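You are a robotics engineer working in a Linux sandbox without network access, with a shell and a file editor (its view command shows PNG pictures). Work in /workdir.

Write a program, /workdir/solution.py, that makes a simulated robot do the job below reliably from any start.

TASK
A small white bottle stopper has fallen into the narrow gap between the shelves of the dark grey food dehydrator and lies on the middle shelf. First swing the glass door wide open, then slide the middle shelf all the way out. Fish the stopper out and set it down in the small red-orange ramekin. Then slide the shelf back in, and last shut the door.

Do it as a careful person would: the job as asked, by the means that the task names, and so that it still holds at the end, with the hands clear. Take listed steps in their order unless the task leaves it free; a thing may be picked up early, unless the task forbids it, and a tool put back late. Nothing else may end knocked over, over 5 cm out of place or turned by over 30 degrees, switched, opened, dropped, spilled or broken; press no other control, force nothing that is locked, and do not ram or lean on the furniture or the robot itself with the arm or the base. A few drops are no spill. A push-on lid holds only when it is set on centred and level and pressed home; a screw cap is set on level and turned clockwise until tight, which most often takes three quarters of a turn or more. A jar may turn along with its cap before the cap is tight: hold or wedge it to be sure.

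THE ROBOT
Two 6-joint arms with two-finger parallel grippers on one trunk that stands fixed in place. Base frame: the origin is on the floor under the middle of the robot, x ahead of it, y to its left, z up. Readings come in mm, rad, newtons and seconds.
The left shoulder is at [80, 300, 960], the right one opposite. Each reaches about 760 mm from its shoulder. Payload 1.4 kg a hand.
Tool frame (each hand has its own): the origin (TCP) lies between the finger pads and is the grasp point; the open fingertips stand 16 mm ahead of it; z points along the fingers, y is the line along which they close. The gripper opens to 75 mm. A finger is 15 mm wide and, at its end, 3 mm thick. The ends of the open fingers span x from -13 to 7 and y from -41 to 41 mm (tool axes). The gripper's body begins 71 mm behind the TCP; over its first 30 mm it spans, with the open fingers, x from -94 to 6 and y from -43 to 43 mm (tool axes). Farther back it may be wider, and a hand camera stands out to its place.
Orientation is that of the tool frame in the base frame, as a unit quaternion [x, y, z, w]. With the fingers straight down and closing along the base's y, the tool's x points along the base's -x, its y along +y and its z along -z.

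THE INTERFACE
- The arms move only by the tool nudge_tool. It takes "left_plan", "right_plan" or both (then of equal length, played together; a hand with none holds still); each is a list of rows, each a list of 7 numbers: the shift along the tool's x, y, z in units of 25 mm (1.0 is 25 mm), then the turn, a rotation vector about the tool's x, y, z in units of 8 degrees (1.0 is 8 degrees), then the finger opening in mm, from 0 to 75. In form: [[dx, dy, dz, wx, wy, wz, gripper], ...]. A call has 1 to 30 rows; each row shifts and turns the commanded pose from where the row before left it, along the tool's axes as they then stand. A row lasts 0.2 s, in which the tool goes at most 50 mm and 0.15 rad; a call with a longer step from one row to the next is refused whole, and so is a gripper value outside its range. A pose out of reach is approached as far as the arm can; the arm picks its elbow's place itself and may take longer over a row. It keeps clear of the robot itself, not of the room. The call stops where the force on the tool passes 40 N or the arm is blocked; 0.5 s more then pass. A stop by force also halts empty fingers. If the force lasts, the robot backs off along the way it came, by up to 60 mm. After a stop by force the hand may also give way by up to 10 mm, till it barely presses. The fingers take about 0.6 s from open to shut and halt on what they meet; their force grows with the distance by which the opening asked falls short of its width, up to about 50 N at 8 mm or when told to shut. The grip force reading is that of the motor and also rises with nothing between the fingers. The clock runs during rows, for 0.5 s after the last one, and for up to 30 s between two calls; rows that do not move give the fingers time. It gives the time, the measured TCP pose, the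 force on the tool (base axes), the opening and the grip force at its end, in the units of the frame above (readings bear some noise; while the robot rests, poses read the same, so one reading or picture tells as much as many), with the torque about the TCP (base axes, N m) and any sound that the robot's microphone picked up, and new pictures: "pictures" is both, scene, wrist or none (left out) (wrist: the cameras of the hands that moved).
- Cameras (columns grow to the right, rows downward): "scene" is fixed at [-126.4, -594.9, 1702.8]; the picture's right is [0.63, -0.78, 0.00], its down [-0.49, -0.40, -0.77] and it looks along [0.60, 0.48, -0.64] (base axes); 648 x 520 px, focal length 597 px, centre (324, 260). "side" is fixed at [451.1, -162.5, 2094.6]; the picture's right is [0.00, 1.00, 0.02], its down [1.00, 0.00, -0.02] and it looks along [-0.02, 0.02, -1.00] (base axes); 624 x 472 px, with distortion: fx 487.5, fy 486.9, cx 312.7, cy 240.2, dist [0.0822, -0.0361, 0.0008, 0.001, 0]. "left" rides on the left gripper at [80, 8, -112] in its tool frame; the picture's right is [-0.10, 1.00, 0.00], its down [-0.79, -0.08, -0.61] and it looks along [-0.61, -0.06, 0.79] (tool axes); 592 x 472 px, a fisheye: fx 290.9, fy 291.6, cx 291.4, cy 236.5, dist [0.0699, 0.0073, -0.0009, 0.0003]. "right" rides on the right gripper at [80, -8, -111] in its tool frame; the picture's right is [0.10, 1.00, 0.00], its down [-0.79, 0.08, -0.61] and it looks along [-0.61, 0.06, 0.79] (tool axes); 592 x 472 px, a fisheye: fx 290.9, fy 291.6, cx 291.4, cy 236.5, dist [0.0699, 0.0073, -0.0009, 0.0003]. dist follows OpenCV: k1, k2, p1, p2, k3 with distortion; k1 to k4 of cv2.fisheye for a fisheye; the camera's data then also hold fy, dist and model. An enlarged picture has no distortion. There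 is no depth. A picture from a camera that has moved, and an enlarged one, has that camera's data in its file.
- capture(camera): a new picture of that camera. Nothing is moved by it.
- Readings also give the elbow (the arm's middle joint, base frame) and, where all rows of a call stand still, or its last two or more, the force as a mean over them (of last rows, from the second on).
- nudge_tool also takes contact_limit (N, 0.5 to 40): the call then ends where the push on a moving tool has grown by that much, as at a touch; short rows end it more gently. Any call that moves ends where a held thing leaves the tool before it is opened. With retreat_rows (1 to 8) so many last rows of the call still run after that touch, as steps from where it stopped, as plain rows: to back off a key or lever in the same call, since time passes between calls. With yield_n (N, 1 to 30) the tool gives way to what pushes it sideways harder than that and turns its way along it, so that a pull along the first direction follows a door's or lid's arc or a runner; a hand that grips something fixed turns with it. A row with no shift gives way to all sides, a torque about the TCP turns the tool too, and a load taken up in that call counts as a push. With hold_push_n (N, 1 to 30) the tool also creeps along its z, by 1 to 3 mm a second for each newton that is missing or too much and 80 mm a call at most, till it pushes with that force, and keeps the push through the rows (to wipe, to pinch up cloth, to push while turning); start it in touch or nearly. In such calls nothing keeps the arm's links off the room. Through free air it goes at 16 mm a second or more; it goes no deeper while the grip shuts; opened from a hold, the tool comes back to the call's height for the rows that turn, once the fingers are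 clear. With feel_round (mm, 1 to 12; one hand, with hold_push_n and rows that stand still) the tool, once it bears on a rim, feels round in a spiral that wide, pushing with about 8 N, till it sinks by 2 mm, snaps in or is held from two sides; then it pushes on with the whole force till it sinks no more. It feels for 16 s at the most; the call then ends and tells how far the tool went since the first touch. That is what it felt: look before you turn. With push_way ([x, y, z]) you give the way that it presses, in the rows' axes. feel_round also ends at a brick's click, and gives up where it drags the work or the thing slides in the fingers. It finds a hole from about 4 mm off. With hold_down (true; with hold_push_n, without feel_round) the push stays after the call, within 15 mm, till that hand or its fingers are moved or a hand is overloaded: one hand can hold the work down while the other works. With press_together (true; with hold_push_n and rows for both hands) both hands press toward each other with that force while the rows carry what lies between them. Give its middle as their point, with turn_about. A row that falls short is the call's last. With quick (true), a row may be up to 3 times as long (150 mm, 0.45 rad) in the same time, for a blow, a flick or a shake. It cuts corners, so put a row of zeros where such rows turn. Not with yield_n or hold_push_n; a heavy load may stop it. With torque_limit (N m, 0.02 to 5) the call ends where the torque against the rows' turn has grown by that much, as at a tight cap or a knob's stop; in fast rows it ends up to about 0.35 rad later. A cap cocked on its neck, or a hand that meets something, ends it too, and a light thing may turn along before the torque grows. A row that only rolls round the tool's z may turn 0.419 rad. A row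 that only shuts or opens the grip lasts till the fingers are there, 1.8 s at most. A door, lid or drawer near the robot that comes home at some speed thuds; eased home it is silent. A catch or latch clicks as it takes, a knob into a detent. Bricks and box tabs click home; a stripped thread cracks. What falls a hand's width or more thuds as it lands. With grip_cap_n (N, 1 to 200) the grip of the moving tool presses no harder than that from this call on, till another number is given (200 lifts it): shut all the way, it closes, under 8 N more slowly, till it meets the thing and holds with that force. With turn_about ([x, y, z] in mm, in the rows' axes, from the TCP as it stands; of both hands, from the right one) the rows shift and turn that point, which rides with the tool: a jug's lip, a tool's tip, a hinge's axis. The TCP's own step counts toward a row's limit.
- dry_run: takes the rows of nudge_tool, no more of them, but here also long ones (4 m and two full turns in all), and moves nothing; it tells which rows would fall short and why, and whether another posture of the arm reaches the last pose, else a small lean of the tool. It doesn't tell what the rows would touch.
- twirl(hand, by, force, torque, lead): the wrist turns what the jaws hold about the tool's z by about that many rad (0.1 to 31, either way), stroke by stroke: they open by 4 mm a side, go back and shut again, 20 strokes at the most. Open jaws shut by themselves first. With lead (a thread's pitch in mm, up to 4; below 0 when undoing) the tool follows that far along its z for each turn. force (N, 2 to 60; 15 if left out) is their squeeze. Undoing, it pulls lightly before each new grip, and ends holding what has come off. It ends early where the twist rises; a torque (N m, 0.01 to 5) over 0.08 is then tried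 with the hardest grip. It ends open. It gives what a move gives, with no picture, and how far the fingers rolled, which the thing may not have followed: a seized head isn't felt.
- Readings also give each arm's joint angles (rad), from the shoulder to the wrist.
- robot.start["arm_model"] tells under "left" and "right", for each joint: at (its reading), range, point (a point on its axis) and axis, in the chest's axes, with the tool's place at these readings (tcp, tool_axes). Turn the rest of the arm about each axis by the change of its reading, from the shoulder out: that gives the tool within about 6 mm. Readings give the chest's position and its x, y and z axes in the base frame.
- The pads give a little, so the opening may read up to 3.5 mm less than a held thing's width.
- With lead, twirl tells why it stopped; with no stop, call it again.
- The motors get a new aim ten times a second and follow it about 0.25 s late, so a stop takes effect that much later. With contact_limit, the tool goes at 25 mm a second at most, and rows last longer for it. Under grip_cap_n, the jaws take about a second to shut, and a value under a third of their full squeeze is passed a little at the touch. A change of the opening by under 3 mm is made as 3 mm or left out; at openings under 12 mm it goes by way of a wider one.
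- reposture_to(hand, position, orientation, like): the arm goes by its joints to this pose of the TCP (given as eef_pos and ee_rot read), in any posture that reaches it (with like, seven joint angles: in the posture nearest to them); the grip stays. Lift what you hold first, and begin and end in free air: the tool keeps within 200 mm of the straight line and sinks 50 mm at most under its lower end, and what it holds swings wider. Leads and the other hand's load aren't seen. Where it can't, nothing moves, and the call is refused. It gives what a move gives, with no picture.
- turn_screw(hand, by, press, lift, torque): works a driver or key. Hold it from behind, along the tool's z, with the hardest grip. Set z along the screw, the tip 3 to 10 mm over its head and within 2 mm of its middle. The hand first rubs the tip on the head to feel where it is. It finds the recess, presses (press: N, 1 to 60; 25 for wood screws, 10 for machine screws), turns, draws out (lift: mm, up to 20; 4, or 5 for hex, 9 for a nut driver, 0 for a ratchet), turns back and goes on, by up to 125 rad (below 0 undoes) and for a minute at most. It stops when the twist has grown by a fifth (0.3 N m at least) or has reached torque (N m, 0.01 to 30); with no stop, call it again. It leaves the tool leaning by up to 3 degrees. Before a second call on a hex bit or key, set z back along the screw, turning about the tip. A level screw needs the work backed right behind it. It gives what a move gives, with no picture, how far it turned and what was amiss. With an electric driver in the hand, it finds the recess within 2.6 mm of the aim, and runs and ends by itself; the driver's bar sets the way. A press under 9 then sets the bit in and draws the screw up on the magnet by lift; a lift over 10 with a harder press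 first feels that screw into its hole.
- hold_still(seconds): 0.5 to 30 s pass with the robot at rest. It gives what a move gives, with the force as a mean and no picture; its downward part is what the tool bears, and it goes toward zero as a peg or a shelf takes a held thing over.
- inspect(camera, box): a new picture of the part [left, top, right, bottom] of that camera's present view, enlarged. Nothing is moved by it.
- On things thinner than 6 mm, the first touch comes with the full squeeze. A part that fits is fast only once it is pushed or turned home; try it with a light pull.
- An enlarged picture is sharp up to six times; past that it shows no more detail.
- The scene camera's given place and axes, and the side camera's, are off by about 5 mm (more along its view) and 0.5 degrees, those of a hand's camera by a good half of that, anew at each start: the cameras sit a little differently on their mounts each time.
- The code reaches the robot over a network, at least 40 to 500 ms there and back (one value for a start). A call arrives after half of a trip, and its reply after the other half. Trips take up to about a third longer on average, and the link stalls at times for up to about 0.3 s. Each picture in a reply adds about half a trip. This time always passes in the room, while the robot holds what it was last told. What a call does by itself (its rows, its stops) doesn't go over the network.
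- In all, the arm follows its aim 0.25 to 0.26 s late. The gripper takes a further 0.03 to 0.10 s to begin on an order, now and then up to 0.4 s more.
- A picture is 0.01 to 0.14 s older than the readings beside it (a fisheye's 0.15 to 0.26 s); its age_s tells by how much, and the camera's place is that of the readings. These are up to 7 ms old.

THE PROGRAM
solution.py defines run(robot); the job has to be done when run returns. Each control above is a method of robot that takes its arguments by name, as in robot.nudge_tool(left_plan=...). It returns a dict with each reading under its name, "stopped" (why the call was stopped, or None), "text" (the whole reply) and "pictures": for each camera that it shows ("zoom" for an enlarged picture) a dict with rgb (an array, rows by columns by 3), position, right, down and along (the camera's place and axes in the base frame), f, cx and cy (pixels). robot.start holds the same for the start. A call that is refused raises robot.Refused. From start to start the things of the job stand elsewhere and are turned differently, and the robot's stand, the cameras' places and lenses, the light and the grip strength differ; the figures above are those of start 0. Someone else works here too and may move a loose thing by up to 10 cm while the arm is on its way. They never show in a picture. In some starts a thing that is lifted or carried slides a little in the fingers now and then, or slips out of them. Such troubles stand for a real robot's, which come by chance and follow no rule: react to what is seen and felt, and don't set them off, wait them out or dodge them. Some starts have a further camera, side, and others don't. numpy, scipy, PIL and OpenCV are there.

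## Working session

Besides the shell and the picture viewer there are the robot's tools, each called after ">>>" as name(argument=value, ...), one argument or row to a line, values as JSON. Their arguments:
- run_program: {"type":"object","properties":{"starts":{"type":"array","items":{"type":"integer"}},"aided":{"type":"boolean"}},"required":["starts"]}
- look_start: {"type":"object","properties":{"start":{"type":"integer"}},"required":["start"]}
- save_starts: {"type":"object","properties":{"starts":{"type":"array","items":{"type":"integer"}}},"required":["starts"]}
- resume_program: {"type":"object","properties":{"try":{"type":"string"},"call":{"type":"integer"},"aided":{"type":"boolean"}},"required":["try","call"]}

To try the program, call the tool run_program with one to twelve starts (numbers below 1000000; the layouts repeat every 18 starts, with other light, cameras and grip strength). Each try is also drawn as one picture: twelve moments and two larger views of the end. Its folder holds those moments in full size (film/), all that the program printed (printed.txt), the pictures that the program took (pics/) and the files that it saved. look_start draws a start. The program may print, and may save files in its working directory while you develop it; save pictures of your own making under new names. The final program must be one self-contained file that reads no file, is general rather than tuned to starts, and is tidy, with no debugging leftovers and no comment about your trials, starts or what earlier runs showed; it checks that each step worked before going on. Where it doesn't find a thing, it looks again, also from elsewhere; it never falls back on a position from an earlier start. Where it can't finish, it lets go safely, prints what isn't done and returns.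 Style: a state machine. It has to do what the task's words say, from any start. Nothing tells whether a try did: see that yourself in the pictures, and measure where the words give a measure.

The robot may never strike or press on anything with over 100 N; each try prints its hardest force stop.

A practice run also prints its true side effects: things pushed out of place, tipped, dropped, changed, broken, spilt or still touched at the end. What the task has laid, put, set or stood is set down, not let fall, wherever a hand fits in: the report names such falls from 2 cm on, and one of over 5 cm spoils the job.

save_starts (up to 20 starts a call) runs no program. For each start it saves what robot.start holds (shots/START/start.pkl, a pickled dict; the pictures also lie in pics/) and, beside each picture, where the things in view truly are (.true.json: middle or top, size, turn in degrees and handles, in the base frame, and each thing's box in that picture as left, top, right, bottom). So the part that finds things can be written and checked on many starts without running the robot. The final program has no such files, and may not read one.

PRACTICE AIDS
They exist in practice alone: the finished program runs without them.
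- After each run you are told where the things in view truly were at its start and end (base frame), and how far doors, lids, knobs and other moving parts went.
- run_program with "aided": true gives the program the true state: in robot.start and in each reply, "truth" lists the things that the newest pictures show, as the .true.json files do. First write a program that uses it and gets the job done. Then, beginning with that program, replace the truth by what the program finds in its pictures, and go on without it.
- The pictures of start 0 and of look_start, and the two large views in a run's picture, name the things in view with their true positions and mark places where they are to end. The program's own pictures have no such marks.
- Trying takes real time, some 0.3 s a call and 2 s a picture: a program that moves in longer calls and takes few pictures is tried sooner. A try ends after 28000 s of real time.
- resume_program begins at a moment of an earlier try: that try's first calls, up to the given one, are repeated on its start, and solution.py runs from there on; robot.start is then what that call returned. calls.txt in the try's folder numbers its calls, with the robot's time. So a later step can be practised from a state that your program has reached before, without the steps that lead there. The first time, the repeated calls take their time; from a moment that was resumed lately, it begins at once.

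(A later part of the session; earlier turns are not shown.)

```bash
cd /workdir; cat dev/mk.sh; wc -l dev/p*.py; cat dev/p1_vision.py dev/p2_dryer.py
```

```text
#!/bin/sh
# mk.sh [drops]: development build
cd /workdir; (cat dev/p[1-5]_*.py; sed "s/DROPS/${1:-0}/" dev/zlog.py) > solution.py; python3 -m py_compile solution.py
  235 dev/p1_vision.py
  138 dev/p2_dryer.py
  160 dev/p3_things.py
  202 dev/p4_hand.py
  440 dev/p5_job.py
   16 dev/pic.py
 1191 total
import itertools
from collections import Counter
from dataclasses import dataclass
from enum import Enum

import cv2
import numpy as np
from scipy.ndimage import gaussian_filter1d
from scipy.spatial.transform import Rotation

UP = np.array([0.0, 0.0, 1.0])

# ------------------------------------------------------------------ geometry


def vec(*numbers):
    return np.array(numbers, float)


def unit(v):
    return v / np.linalg.norm(v)


def turn(degrees):
    """The rotation matrix of a rotation vector in degrees."""
    return Rotation.from_rotvec(degrees, degrees=True).as_matrix()


def yawed(degrees):
    return turn(UP * degrees)


def tool_axes(heading, pitch, roll=0.0):
    """The tool pointing `heading` degrees left of ahead and `pitch` degrees below level."""
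    return yawed(heading) @ turn(vec(0, 90 + pitch, 0)) @ yawed(roll)


@dataclass
class Pose:
    origin: np.ndarray
    axes: np.ndarray

    def place(self, points):
        """Points of this frame in the outer one."""
        return points @ self.axes.T + self.origin

    def local(self, points):
        """Points of the outer frame in this one."""
        return (points - self.origin) @ self.axes

    def shifted(self, shift):
        return Pose(self.origin + shift, self.axes)

    def backed(self, distance):
        """The tool drawn back along its fingers."""
        return self.shifted(-distance * self.axes[:, 2])

    def __matmul__(self, inner):
        return Pose(self.place(inner.origin), self.axes @ inner.axes)


# ------------------------------------------------------------------ cameras


def project(pic, points):
    """The pixels at which a picture shows points of the base frame."""
    d = np.asarray(points, float) - pic["position"]
    x, y, z = d @ pic["right"], d @ pic["down"], d @ pic["along"]
    if pic.get("model") == "fisheye":
        r = np.maximum(np.hypot(x, y), 1e-9)
        angle = np.arctan2(r, z)
        scale = angle * np.polyval([*pic["dist"][::-1], 1], np.minimum(angle, 1.6) ** 2) / r
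        u, v = x * scale, y * scale
    else:
        u, v = x / np.maximum(z, 1), y / np.maximum(z, 1)
        if pic.get("model"):
            k1, k2, p1, p2, k3 = pic["dist"]
            r2 = np.minimum(u * u + v * v, 1.5)
            scale = 1 + r2 * (k1 + r2 * (k2 + r2 * k3))
            u, v = (u * scale + 2 * p1 * u * v + p2 * (r2 + 2 * u * u),
                    v * scale + 2 * p2 * u * v + p1 * (r2 + 2 * v * v))
    return np.stack([pic["f"] * u + pic["cx"], pic.get("fy", pic["f"]) * v + pic["cy"]], -1)


def sight_line(pic, pixel):
    """The direction in the base frame in which a pixel looks."""
    point = ((np.array(pixel, float) - [pic["cx"], pic["cy"]])
             / [pic["f"], pic.get("fy", pic["f"])]).reshape(1, 1, 2)
    if pic.get("model") == "fisheye":
        point = cv2.fisheye.undistortPoints(point, np.eye(3), np.array(pic["dist"]))
    elif pic.get("model"):
        point = cv2.undistortPoints(point, np.eye(3), np.array(pic["dist"]))
    u, v = point.ravel()
    return unit(u * pic["right"] + v * pic["down"] + pic["along"])


def sample(image, pixels):
    """An image's values at an array of pixels; NaN outside of it."""
    flat = np.clip(pixels.reshape(len(pixels), -1, 2), -9, 9999).astype(np.float32)
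    values = cv2.remap(image, flat[..., 0], flat[..., 1], cv2.INTER_LINEAR,
                       borderMode=cv2.BORDER_CONSTANT, borderValue=np.nan)
    return values.reshape(pixels.shape[:-1])


def brightness(pic):
    return np.where(pic.get("hidden", False), np.nan, pic["rgb"].mean(2) + 8).astype(np.float32)


# ------------------------------------------------------------------ fitting edge models
# An edge model is an array of short pieces. Each piece has three points: its two ends and
# a point on its brighter side, which is the first end again where either side may be.


def edge(a, b, bright=(0, 0, 0), piece=25.0):
    a, b = np.array(a, float), np.array(b, float)
    points = np.linspace(a, b, max(1, round(np.linalg.norm(b - a) / piece)) + 1)
    return np.stack([points[:-1], points[1:], points[:-1] + bright], 1)


def rod_edges(a, b, radius, eye, bright=1):
    """The two flanks of a round rod as seen from `eye`."""
    side = unit(np.cross(b - a, a - eye))
    return [edge(a + s * radius, b + s * radius, -s * bright) for s in (side, -side)]


def box_edges(low, high, radius, eye, dark=1):
    """The outline of a box with rounded edges as seen from `eye`."""
    inner = np.array([low, high], float) + [[radius], [-radius]]
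    pieces = []
    for axis in range(3):
        others = [k for k in range(3) if k != axis]
        for ends in itertools.product((0, 1), repeat=2):
            a, b = inner.copy()
            a[others] = b[others] = inner[ends, others]
            side = unit(np.cross(b - a, a - eye))
            for s in (side, -side):
                if (s[others] * (2 * np.array(ends) - 1) >= 0).all():
                    pieces.append(edge(a + s * radius, b + s * radius, s * dark))
    return np.concatenate(pieces)


@dataclass
class Fit:
    x: np.ndarray        # the fitted parameters
    sigma: np.ndarray    # how well the picture fixes each of them
    support: np.ndarray  # for each piece, from 0 to 1: how clearly an edge lies under it
    seen: np.ndarray     # for each piece: whether it is in view
    view: np.ndarray     # for each piece: the number of the view that it belongs to

    @property
    def quality(self):
        return self.support.sum() / max(self.seen.sum(), 8)

    def quality_of(self, view):
        return self.support[self.view == view].sum() / max(self.seen[self.view == view].sum(), 6)


def edges_across(image, ends, normal, polarity, offsets, faint):
    """For each piece, where along its normal an image has edges, and how clear they are."""
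    step = offsets[1] - offsets[0]
    along = ends[:, None, 0] + (ends[:, 1] - ends[:, 0])[:, None] * np.linspace(.05, .95, 10)[:, None]
    strips = sample(image, along[:, :, None] + normal[:, None, None] * offsets[:, None])
    slope = gaussian_filter1d(strips, 1 / step, axis=2, order=1, truncate=2.5) * 2.5 / step
    mean = slope.mean(1)
    seen = np.isfinite(mean) & (np.linalg.norm(ends[:, 1] - ends[:, 0], axis=1) > 2.5)[:, None]
    mean = np.where(seen, np.where(polarity[:, None] == 0, abs(mean), mean * polarity[:, None]), 0)
    peak = np.zeros_like(seen)
    peak[:, 1:-1] = ((mean[:, 1:-1] > np.maximum(mean[:, :-2], 0)) & (mean[:, 1:-1] >= mean[:, 2:])
                     & seen[:, :-2] & seen[:, 2:])
    unrest = (slope ** 2).mean(1) + (faint * strips.mean(1)) ** 2
    clarity = np.where(peak, mean ** 2 / unrest, 0)
    best = np.argsort(-clarity, 1)[:, :max(4, int(offsets[-1] / 3))]
    return offsets[best], np.take_along_axis(clarity, best, 1), seen


def align_once(views, x, home, spread, search, faint):
    """One round of `align`: the model is taken as linear around x and searched by `search`."""
    strips, slopes = [], []
    for pic, image, model in views:
        pixels = project(pic, model(x))
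        run = pixels[:, 1] - pixels[:, 0]
        normal = np.c_[run[:, 1], -run[:, 0]] / (np.linalg.norm(run, axis=1)[:, None] + 1e-9)
        polarity = np.sign(np.round(((pixels[:, 2] - pixels[:, 0]) * normal).sum(1), 4))
        strips.append((image, pixels[:, :2], normal, polarity))
        moved = [(project(pic, model(x + d / 100)) - pixels)[:, :2].mean(1) for d in np.diag(spread)]
        slopes.append(100 * (np.array(moved) * normal).sum(2).T)
    jacobian = np.concatenate(slopes)
    reach = np.clip(2.5 * search * np.percentile(np.linalg.norm(jacobian, axis=1), 80), 6, 90)
    offsets = np.arange(-reach - 3, reach + 3, 0.25)
    place, clarity, seen = map(np.concatenate,
                               zip(*[edges_across(*s, offsets, faint) for s in strips]))
    piece, home = np.arange(len(jacobian)), (home - x) / spread

    def cells(guesses):
        index = np.rint((guesses @ jacobian.T - offsets[0]) * 4)
        return np.clip(index, 0, len(offsets) - 1).astype(int)

    def best_first(guesses):
        merit = pull[piece, cells(guesses)].sum(1) - 0.25 * ((guesses - home) ** 2).sum(1)
        return guesses[np.argsort(-merit)]

    guesses = np.random.default_rng(0).normal(size=(1000 * len(x), len(x))) * 1.2 * search
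    guesses[0] = 0
    for keep, width in zip((300, 300, 150, 80, 40), np.geomspace(max(reach / 10, 1.5), 1, 5)):
        pulls = clarity[:, None] * np.exp(-0.5 * ((offsets[:, None] - place[:, None]) / width) ** 2)
        pull, nearest = pulls.max(2), np.take_along_axis(place, pulls.argmax(2), 1)
        guesses = best_first(guesses)[:keep]
        for _ in range(3):
            cell = cells(guesses)
            weight = pull[piece, cell] / width ** 2
            stiffness = (weight[:, None] * jacobian.T) @ jacobian + 0.5 * np.eye(len(x))
            load = (weight * nearest[piece, cell]) @ jacobian + 0.5 * home
            guesses = np.linalg.solve(stiffness, load[..., None])[..., 0]
    best = best_first(guesses)[0]
    support = pull[piece, cells(best)]
    stiffness = (support * jacobian.T) @ jacobian + 0.5 * np.eye(len(x))
    return Fit(x + best * spread, np.sqrt(np.diag(np.linalg.inv(stiffness))) * spread,
               support, seen[piece, cells(best)],
               np.repeat(np.arange(len(slopes)), [len(slope) for slope in slopes]))


def align(make_views, home, spread, start=None, searches=(1, 0.3, 0.05), faint=0.03):
    """Find the parameters, within about `spread` of `home`, at which models lie on edges.

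    make_views(x) lists (picture, image, model) with the edges that show at about x;
    model(x) gives their pieces in the base frame.
    """
    home, spread = np.array(home, float), np.array(spread, float)
    x = home if start is None else start
    for search in searches:
        fit = align_once(make_views(x), x, home, spread, search, faint)
        x = fit.x
    return fit


# ------------------------------------------------------------------ the dehydrator
# Its frame has the origin on the counter under the door's hinge, x into the cabinet, y to
# the left and z up. Sizes are in mm.

COUNTER_HEIGHT = 914.0                            # the standard one, as a first guess
WALLS = vec((6.5, -298, 8), (306, 1.6, 230))      # boxes are given by two opposite corners
HEAD = vec((7.5, -297, 230), (306, 1, 286))
MOUTH = vec((6.5, -285.6, 22), (6.5, -10, 230))
GLASS = vec((-2.5, -295, 13.5), (3, 0, 228))
TAB = vec((9, -176.5, 108), (13, -119.5, 128))    # the middle shelf's pull tab
RAIL = vec((16.5, -276, 109.8), (16.5, -20, 113.6))  # the face of that shelf's front rail
BAR = vec(-31, -268, 120)                         # the middle of the door's handle
SHELF_PITCH = 60.0
SHELF_TRAVEL = 180.0
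DOOR_TRAVEL = 110.0                               # degrees


def swung(points, angle):
    """Where points of the shut door lie when it stands open by `angle` degrees."""
    return points @ yawed(angle)


def cabinet_edges(eye):
    head, walls = box_edges(*HEAD, 6, eye, dark=0), box_edges(*WALLS, 1, eye)
    pieces = [head[head[:, :2, 2].max(1) > HEAD[0, 2] + 7],
              walls[walls[:, :2, 2].min(1) < WALLS[1, 2] - 3]]
    if eye[0] < -abs(eye[2] - HEAD[0, 2]) / 2:
        (x, right, floor), (_, left, roof) = MOUTH
        pieces += [edge([x, y, floor + 5], [x, y, roof - 5], [0, out, 0])
                   for y, out in ((left, 1), (right, -1))]
    return np.concatenate(pieces)


def shelf_edges(eye, level=0):
    """The tab and the front rail of the lower (-1), middle (0) or upper (1) shelf."""
    tab, ((x, right, low), (_, left, high)) = np.array([TAB, RAIL]) + level * SHELF_PITCH * UP
    spans = (right, tab[0, 1] - 6), (left, tab[1, 1] + 6)
    return np.concatenate([box_edges(*tab, 1, eye, dark=0),
                           *(edge([x, a, z], [x, b, z], inward * UP)
                             for a, b in spans for z, inward in ((low, 1), (high, -1)))])


def door_edges(eye, angle):
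    """The outline of the glass and of its bar, as points of the shut door."""
    eye = swung(eye, -angle)
    pieces = rod_edges(BAR - 30 * UP, BAR + 30 * UP, 5, eye, bright=int(angle < 20))
    if angle > 5:
        glass = box_edges(*GLASS, 0.5, eye)
        pieces.append(glass[glass[:, :2, 1].min(1) < -10])
    return np.concatenate(pieces)


def fixed_edges(eye):
    """The edges that show from `eye` and belong neither to the door nor to the middle shelf."""
    pieces = [cabinet_edges(eye)]
    if eye[0] < 0 and eye[2] < 1.5 * HEAD[1, 2]:
        pieces += [shelf_edges(eye, level) for level in (-1, 1)]
    return np.concatenate(pieces)


def dryer_guesses(pics):
    """Places ahead of the robot where a box of the cabinet's size would be dark and plain."""
    grid = np.array(list(itertools.product(range(380, 840, 20), range(-260, 400, 20))), float)
    box = np.stack(np.meshgrid(*np.linspace(WALLS[0], HEAD[1], 7).T), -1).reshape(-1, 3)
    skin = box[((box == WALLS[0]) | (box == HEAD[1])).any(1)]
    origins = np.c_[grid, np.full(len(grid), COUNTER_HEIGHT)]
    merit = np.zeros(len(grid))
    for pic in pics:
        light = np.log(brightness(pic))
        smooth = cv2.GaussianBlur(light, (0, 0), 2)
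        grain = cv2.GaussianBlur(abs(light - smooth), (0, 0), 3)
        red, _, blue = np.log(cv2.GaussianBlur(pic["rgb"], (0, 0), 2).astype(np.float32) + 20).T
        tint = abs(red - blue - np.percentile(red - blue, 15)).T
        plain = np.exp(-(grain / 0.1) ** 2 - (tint / 0.15) ** 2) * (smooth < np.percentile(smooth, 80))
        values = sample(plain.astype(np.float32), project(pic, origins[:, None] + skin))
        merit += np.nan_to_num(values, nan=0.4).mean(1)
    guesses = []
    for origin in origins[np.argsort(-merit)]:
        if all(np.linalg.norm(origin - other) > 55 for other in guesses):
            guesses.append(origin)
        if len(guesses) == 8:
            return guesses


def fit_dryer(pics, guess, spread):
    """The dehydrator's x, y, z and yaw near a guess, from pictures of the fixed cameras."""
    images = [brightness(pic) for pic in pics]

    def frame(x):
        return Pose(x[:3], yawed(x[3]))

    def views(x):
        for k, (pic, image) in enumerate(zip(pics, images)):
            eye = frame(x).local(pic["position"])
            pieces = np.concatenate([fixed_edges(eye), door_edges(eye, 0)])
            yield pic, image, lambda x, p=pieces, k=k: frame(x).place(p) + x[4 + 3 * k:7 + 3 * k]

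    mounts = np.zeros(3 * len(pics))
    return align(views, [*guess, *mounts], [*spread, *mounts + 7], searches=(1, 0.5, 0.2, 0.05))


def find_dryer(pics):
    """The dehydrator's frame from pictures of the fixed cameras, or None."""
    fits = [fit_dryer(pics, [*origin, 0], (35, 35, 8, 5)) for origin in dryer_guesses(pics)]
    x, y, _, yaw = max(fits, key=lambda fit: fit.support.sum()).x[:4]
    fit = fit_dryer(pics, (x, y, COUNTER_HEIGHT, yaw), (15, 15, 5, 2))
    return Pose(fit.x[:3], yawed(fit.x[3])) if fit.quality > 0.35 else None


def fit_hand(pic, dryer, home, spread):
    """Fit a hand camera's picture of the dehydrator.

    The parameters are the hand's shift (3) and turn (3) from where it is thought to be, the
    door's angle and how far the middle shelf is out.
    """
    image, tcp = brightness(pic), pic["tool"].origin

    def seen(pieces, x):
        return (dryer.place(pieces) - tcp - x[:3]) @ turn(x[3:6]) + tcp

    def views(x):
        eye = dryer.local(tcp + x[:3] + turn(x[3:6]) @ (pic["position"] - tcp))
        fixed, door, shelf = fixed_edges(eye), door_edges(eye, x[6]), shelf_edges(eye + [x[7], 0, 0])
        return [(pic, image, lambda x: seen(fixed, x)),
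                (pic, image, lambda x: seen(swung(door, x[6]), x)),
                (pic, image, lambda x: seen(shelf - [x[7], 0, 0], x))]

    return align(views, home, spread, searches=(1, 0.5, 0.2, 0.05))


def corrected(pic, shift, twist):
    """A hand camera's picture once its hand is known to be shifted and turned by so much."""
    tool, spin = pic["tool"], turn(twist)
    return dict(pic, position=tool.origin + shift + spin @ (pic["position"] - tool.origin),
                tool=Pose(tool.origin + shift, spin @ tool.axes),
                **{axis: spin @ pic[axis] for axis in ("right", "down", "along")})
```

```bash
cd /workdir; cat dev/p3_things.py dev/p4_hand.py
```

```text
# ------------------------------------------------------------------ the stopper and the ramekin
# Both are round. Each is given as convex parts, and each part as (radius, height) pairs.

STOPPER = (vec((13, 0), (15.3, 1.5), (16, 4), (15.3, 6.5), (12, 9.5), (7.5, 12.7)),
           vec((5.7, 10), (8, 24)))
RAMEKIN = (vec((21, 5), (30.5, 9), (37, 14), (40.7, 21), (42.5, 30), (44.5, 42), (44.5, 43)),
           vec((22.5, 0), (22.5, 7)))


def circle(count):
    angles = np.arange(count) * 2 * np.pi / count
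    return np.c_[np.cos(angles), np.sin(angles)]


def surface(profile):
    return np.concatenate([np.c_[r * circle(48), np.full(48, z)] for r, z in profile])


def across(sights):
    """The level and the upward direction at right angles to lines of sight."""
    level = np.cross(sights, UP + 1e-6)
    axes = np.stack([level, np.cross(level, sights)], -2)
    return axes / np.linalg.norm(axes, axis=-1, keepdims=True)


def outline(parts, pose, eye, piece, bright):
    """The edge model of a round thing's outline as seen from `eye`."""
    def flat(points):
        rays = (points - eye) / np.linalg.norm(points - eye, axis=-1, keepdims=True)
        return np.float32(1000 * rays @ across(pose.origin - eye).T)

    skins = [pose.place(surface(part)) for part in parts]
    rims = [skin[cv2.convexHull(flat(skin), returnPoints=False).ravel()] for skin in skins]
    pieces = []
    for rim, other in zip(rims, rims[::-1]):
        loop = np.r_[rim, rim[:1]]
        way = np.r_[0, np.cumsum(np.linalg.norm(np.diff(flat(loop), axis=0), axis=1) + 1e-6)]
        stops = np.linspace(0, way[-1], int(way[-1] * np.linalg.norm(rim[0] - eye) / 1000 / piece) + 1)
        points = np.array([np.interp(stops, way, column) for column in loop.T]).T
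        pieces += [(a, b, rim.mean(0) if bright else a) for a, b in zip(points, points[1:])
                   if cv2.pointPolygonTest(flat(other), flat((a + b) / 2).tolist(), True) < -2]
    return np.array(pieces)


def fit_round(pic, models, pose, spread):
    """The pose of a thing near a guess, and the fit. Models are pairs (image, edges(pose))."""
    def moved(x):
        return Pose(pose.origin + x[:3], turn(x[3:]) @ pose.axes)

    def views(x):
        return [(pic, image, lambda x, pieces=moved(x).local(edges(moved(x))): moved(x).place(pieces))
                for image, edges in models]

    fit = align(views, np.zeros(6), spread, searches=(1, 0.3, 0.1))
    return moved(fit.x), fit


def blobs(pic, image, centres, radius, half_height, count):
    """The centres at which a flattened ball would cover most brightly what is dim around it."""
    sights = centres - pic["position"]
    rise = abs(sights[:, 2]) / np.linalg.norm(sights, axis=1)
    axes = across(sights)
    axes[:, 0] *= radius
    axes[:, 1] *= np.hypot(radius * rise, half_height * np.sqrt(1 - rise ** 2))[:, None]
    inner, outer = (np.sort(sample(image, project(pic, centres[:, None] + ring @ axes)))
                    for ring in (np.r_[0.35 * circle(8), 0.7 * circle(16)], 1.35 * circle(24)))
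    merit = np.nan_to_num(inner[:, 3:12].mean(1) - outer[:, 3:15].mean(1) + 0 * inner[:, 16], nan=-9)
    found = []
    for _ in range(count):
        best = merit.argmax()
        found.append((centres[best], merit[best]))
        merit[np.linalg.norm(centres - centres[best], axis=1) < 1.2 * radius] = -9
    return found


def grid(frame, low, high, height, step):
    """Points over a rectangle of a frame."""
    xs, ys = (np.arange(a, b, step) for a, b in zip(low, high))
    return frame.place(vec(*itertools.product(xs, ys, [height])))


def colours(pic):
    """The logarithms of red, green and blue."""
    light = np.log(cv2.GaussianBlur(pic["rgb"].astype(np.float32), (0, 0), 0.7) + 10)
    return np.moveaxis(np.where(np.atleast_3d(pic.get("hidden", False)), np.float32("nan"), light), 2, 0)


def redness(pic):
    red, green, _ = colours(pic)
    return red - green


def whiteness(pic):
    red, green, blue = colours(pic)
    tint = red - blue
    return green - 2 * np.maximum(abs(tint - np.nanmedian(tint)) - 0.15, 0)


def fit_ramekin(pic, place, spread):
    def rim(pose):
        points = pose.place(surface(RAMEKIN[0][-1:]))
        return np.stack([points, np.roll(points, 1, 0), points], 1)

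    models = [(1 + redness(pic), lambda pose: outline(RAMEKIN, pose, pic["position"], 6, True)),
              (brightness(pic), lambda pose: outline(RAMEKIN, pose, pic["position"], 6, False)),
              (brightness(pic), rim)]
    return fit_round(pic, models, Pose(place, np.eye(3)), (*spread, 1, 1, 0.01))


def ramekin_guesses(pic, places):
    """Those of some places on the counter where a picture shows a red thing of the right size."""
    return [(centre - 24 * UP, merit)
            for centre, merit in blobs(pic, redness(pic), places + 24 * UP, 44, 20, 2) if merit > 0.2]


def find_ramekin(pic, places):
    """Where the ramekin stands, from a hand camera's picture, or None."""
    eye = pic["position"]
    fits = [fit_ramekin(pic, eye + (guess - eye) * nearer, (12, 12, 6))
            for guess, _ in ramekin_guesses(pic, places) for nearer in (1, 0.9, 0.8)]
    pose, fit = max(fits, key=lambda found: found[1].quality, default=(None, None))
    return pose.origin if fits and fit.quality > 0.45 else None


def holds_stopper(pic, ramekin):
    return True


def find_clutter(pic, places):
    """Those of some places on the counter that a picture doesn't show to be bare."""
    red, _, blue = colours(pic)
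    tint = sample(cv2.GaussianBlur(red - blue, (0, 0), 2), project(pic, places + 10 * UP))
    return places[~(abs(tint - np.nanmedian(tint)) < 0.25)]


def fit_stopper(pic, pose, spread):
    models = [(brightness(pic), lambda pose: outline(STOPPER, pose, pic["position"], 4, False))]
    return fit_round(pic, models, pose, spread)


def resting(spot, axes):
    """The stopper turned to `axes` and resting on a spot."""
    points = np.concatenate([surface(part) for part in STOPPER]) @ axes.T
    return Pose(spot - [*points[:, :2].mean(0), points[:, 2].min()], axes)


def find_stopper(pic, places):
    """The pose of the stopper if it rests on one of some places, upright or not; else None."""
    light = whiteness(pic)
    spots = [centre - 5 * UP for centre, _ in blobs(pic, light, places + 5 * UP, 15.5, 5.5, 8)]
    pose, fit = max((fit_stopper(pic, resting(spot, np.eye(3)), (6, 6, 3, 1, 1, 0.01)) for spot in spots),
                    key=lambda found: found[1].quality)
    if fit.quality < 0.8:
        spots = [centre - 12 * UP for centre, _ in blobs(pic, light, places + 12 * UP, 12, 11, 4)]
        ways = [(turn(vec(180, 0, 0)), 0.01),
                *((yawed(heading) @ turn(vec(0, 112, 0)), 20) for heading in range(0, 360, 45))]
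        pose, fit = max([(pose, fit), *(fit_stopper(pic, resting(spot, axes), (7, 7, 3, 2, 2, spin))
                                        for spot in spots for axes, spin in ways)],
                        key=lambda found: found[1].quality)
    return pose if fit.quality > 0.68 else None
# ------------------------------------------------------------------ the hands

WIDE = 75.0                  # the gripper's full opening
TIP = 16.0                   # how far the fingertips stand ahead of the TCP
WRIST = vec(-42, 0, -241)    # the wrist's first joint, in tool axes
ARM = 516.0                  # from the shoulder to that joint with the elbow straight
FIRM_PUSH = 30.0             # newtons


class Setback(Exception):
    """A step that did not go as planned."""


def camera_shift(pic, tool, opening):
    """How far a hand's camera sits off its given place, in tool axes, from the fingers in view."""
    pieces = []
    for side in (-1, 1):
        y = side * opening / 2
        pieces += [edge([-8.5, y, 13], [-38.8, y, -29], [0, -side, 0], 8),
                   edge([7, y + side * 4.2, 5], [7, y + side * 8, -15], [0, side, 0], 3.5),
                   edge([7, y + side * 11.8, -23], [7, y + side * 21.3, -46], [0, side, 0], 3.5)]
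    views = [(pic, brightness(pic), lambda x: tool.place(np.concatenate(pieces) - x))]
    fit = align(lambda x: views, np.zeros(3), np.full(3, 3))
    return fit.x if fit.quality > 0.5 else np.zeros(3)


def hand_mask(pic, tool, opening, load):
    """The pixels of a hand camera's picture that the hand itself and its load cover."""
    finger = vec((3, -1, 18), (-11, -1, 18), (3, 5, 18), (8, 22, -44), (8, 29, -62),
                 (8, -1, -70), (-94, -1, -50), (-94, 29, -70))
    body = vec(*itertools.product((-94, 9), (-45, 45), (-62, -110)))
    parts = [body, *((finger + [0, opening / 2, 0]) * [1, side, 1] for side in (-1, 1))]
    if load is not None:
        parts.append(load.place(np.concatenate([np.c_[20 * circle(8), np.full(8, z)] for z in (-3, 15)])))
    mask = np.zeros(pic["rgb"].shape[:2], np.uint8)
    for part in parts:
        points = np.linspace(part[:, None], part[None], 5).reshape(-1, 3)
        cv2.fillConvexPoly(mask, cv2.convexHull(np.int32(project(pic, tool.place(points)))), 1)
    return mask > 0


def hand_points(side, opening):
    """Points on the skin of a hand, in tool axes: of its fingers, and of its body and camera."""
    z = np.arange(TIP, -63, -3)
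    under, top, thick = (np.interp(z, (-50, -20, 5, 16), sizes)
                         for sizes in ((7, 7, 7, 3), (-94, -42, -18, -9), (26, 12, 4.5, 3)))
    fingers = np.concatenate([np.c_[x, sign * (opening / 2 + y), z] for sign in (-1, 1)
                              for x, y in ((under, 0 * z), (under, thick), (top, thick))])
    body = vec(*itertools.product((-94, -44, 7), (-45, 0, 45), (-68, -90)))
    camera = vec(*itertools.product((-11, 11), repeat=3)) @ turn(vec(0, 38, 0))
    return fingers, np.r_[body, camera + [87, 8 if side == "left" else -8, -120.5]]


def twist_between(start, end):
    return Rotation.from_matrix(start.axes.T @ end.axes).as_rotvec(degrees=True)


class Hand:
    """One arm. Its poses are what the motors read, corrected by what its camera has shown."""

    def __init__(self, robot, side):
        self.robot, self.side, self.reply = robot, side, robot.start
        self.aim, self.asked_opening, self.load, self.clicked = self.reading, WIDE, None, False
        self.offset, self.skew, self.mount = np.zeros(3), np.eye(3), np.zeros(3)
        self.shoulder = vec(*robot.start["chest position"]) + [80, 300 if side == "left" else -300, 0]

    def read(self, name):
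        return self.reply[f"{self.side}_{name}"]

    @property
    def reading(self):
        return Pose(vec(*self.read("eef_pos")), Rotation.from_quat(self.read("ee_rot")).as_matrix())

    @property
    def pose(self):
        return Pose(self.reading.origin + self.offset, self.skew @ self.reading.axes)

    @property
    def opening(self):
        return self.read("opening")

    @property
    def lag(self):
        """From where the tool is to where it is told to be."""
        return self.aim.origin - self.reading.origin

    def correct(self, shift, twist):
        self.offset, self.skew = self.offset + shift, turn(twist) @ self.skew

    def aim_for(self, pose):
        return Pose(pose.origin - self.offset, self.skew.T @ pose.axes)

    def heading_to(self, point):
        x, y, _ = point - self.shoulder
        return np.degrees(np.arctan2(y, x))

    def plan(self, aims):
        """The rows that lead from the present aim through further ones."""
        rows = [np.r_[a.local(b.origin) / 25, twist_between(a, b) / 8, self.asked_opening].tolist()
                for a, b in zip([self.aim, *aims], aims)]
        return {f"{self.side}_plan": rows}

    def paced(self, start, end, step):
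        """Aims one row apart on the straight way between two poses.

        They lie closer where the arm is nearly straight, as its links would fall behind there.
        """
        shift, twist, parts = end.origin - start.origin, twist_between(start, end), np.linspace(0, 1, 201)
        wrists = Rotation.from_rotvec(np.outer(parts, twist), degrees=True).apply(WRIST)
        spans = np.linalg.norm(start.place(wrists) + np.outer(parts, shift) - self.shoulder, axis=1)
        leverage = (1 - np.minimum(spans / ARM, 0.995) ** 2) ** -0.5
        even = max(np.linalg.norm(shift) / step, np.linalg.norm(twist) / 7, 0.1) / 200
        rows = np.r_[0, np.cumsum(np.maximum(4 * abs(np.diff(leverage)), even))]
        return [Pose(start.origin + shift * part, start.axes @ turn(twist * part))
                for part in np.interp(np.linspace(0, rows[-1], int(rows[-1]) + 2)[1:], rows, parts)]

    def steer(self, goals, step=30.0, opening=None, **options):
        """Command poses in the motors' terms; False where the move ended early."""
        if opening is not None:
            self.asked_opening = opening
        aims = [aim for a, b in zip([self.aim, *goals], goals) for aim in self.paced(a, b, step)]
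        for first in range(0, len(aims), 30):
            self.reply = self.robot.nudge_tool(**self.plan(aims[first:first + 30]), **options)
            self.clicked |= "click" in self.reply["text"]
            if self.reply["stopped"] or "out of reach" in self.reply["text"]:
                self.aim = self.reading
                return False
            self.aim = aims[first:first + 30][-1]
        return True

    def move(self, *poses, **options):
        return self.steer([self.aim_for(pose) for pose in poses], **options)

    def travel(self, *poses, **options):
        """A move through free air, which nothing should stop."""
        if not self.move(*poses, **options):
            if self.reply["stopped"]:
                raise Setback(self.reply["stopped"])
            if np.linalg.norm(poses[-1].origin - self.pose.origin) > 30:
                raise Setback(f"the {self.side} hand doesn't reach that far")

    def shift(self, shift, **options):
        return self.steer([self.aim.shifted(shift)], **options)

    def grip(self, opening, **options):
        self.steer([self.aim], opening=opening, **options)
        return self.opening

    def reaches(self, pose):
        """Whether a pose is in reach with the elbow still somewhat bent."""
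        wrist = (pose.place(WRIST) + self.aim_for(pose).place(WRIST)) / 2
        aim = self.aim_for(pose.shifted(10 * unit(wrist - self.shoulder)))
        return (np.linalg.norm(wrist - self.shoulder) < ARM - 11
                and "fall short" not in self.robot.dry_run(**self.plan([aim]))["text"])

    def drawn_in(self, pose):
        """The pose drawn towards the shoulder as far as it takes to reach it."""
        for _ in range(25):
            if self.reaches(pose):
                break
            pose = pose.shifted(yawed(self.heading_to(pose.origin)) @ [-10, 0, 0])
        return pose

    def settle(self, pose, within):
        """Make up for the soft joints until the tool is at the pose's place."""
        for _ in range(6):
            miss = pose.origin - self.pose.origin
            if np.linalg.norm(miss) < within or np.linalg.norm(self.lag + miss) > 25:
                break
            self.shift(miss, step=8)

    def descend(self, pose):
        """Come down to a pose's place by degrees and never back up, or until something is met."""
        for short in (8, 0, 0, 0, 0, 0):
            miss = pose.origin - self.pose.origin
            down = max(-miss[2] - short, 0) if short else min(-miss[2], 3)
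            if miss[2] > -2 or not self.shift(vec(*miss[:2] * (1 if short else 0.5), -down), step=5):
                break

    def lean(self, way, home):
        """Press on along a line, a little at a time, until home(the last gain) or a firm push."""
        start = self.reading.origin
        for _ in range(16):
            before = self.reading.origin
            astray = before - start - (before - start) @ way * way
            if (-way @ self.read("contact_force") > FIRM_PUSH or self.lag @ way > 30
                    or not self.shift(4 * way - 0.5 * astray, step=2.5)
                    or home((self.reading.origin - before) @ way)):
                break

    def calibrate(self):
        pic = self.robot.capture(camera=self.side)["pictures"][self.side]
        self.mount = camera_shift(pic, self.reading, self.opening)

    def picture(self):
        """A picture of the hand's camera, with that camera's corrected place."""
        self.reply = self.robot.hold_still(seconds=0.8)
        pic, tool = dict(self.robot.capture(camera=self.side)["pictures"][self.side]), self.pose
        pic["position"] = tool.place(self.reading.local(vec(*pic["position"])) + self.mount)
        for axis in ("right", "down", "along"):
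            pic[axis] = self.skew @ pic[axis]
        return dict(pic, tool=tool, hidden=hand_mask(pic, tool, self.opening, self.load))
```

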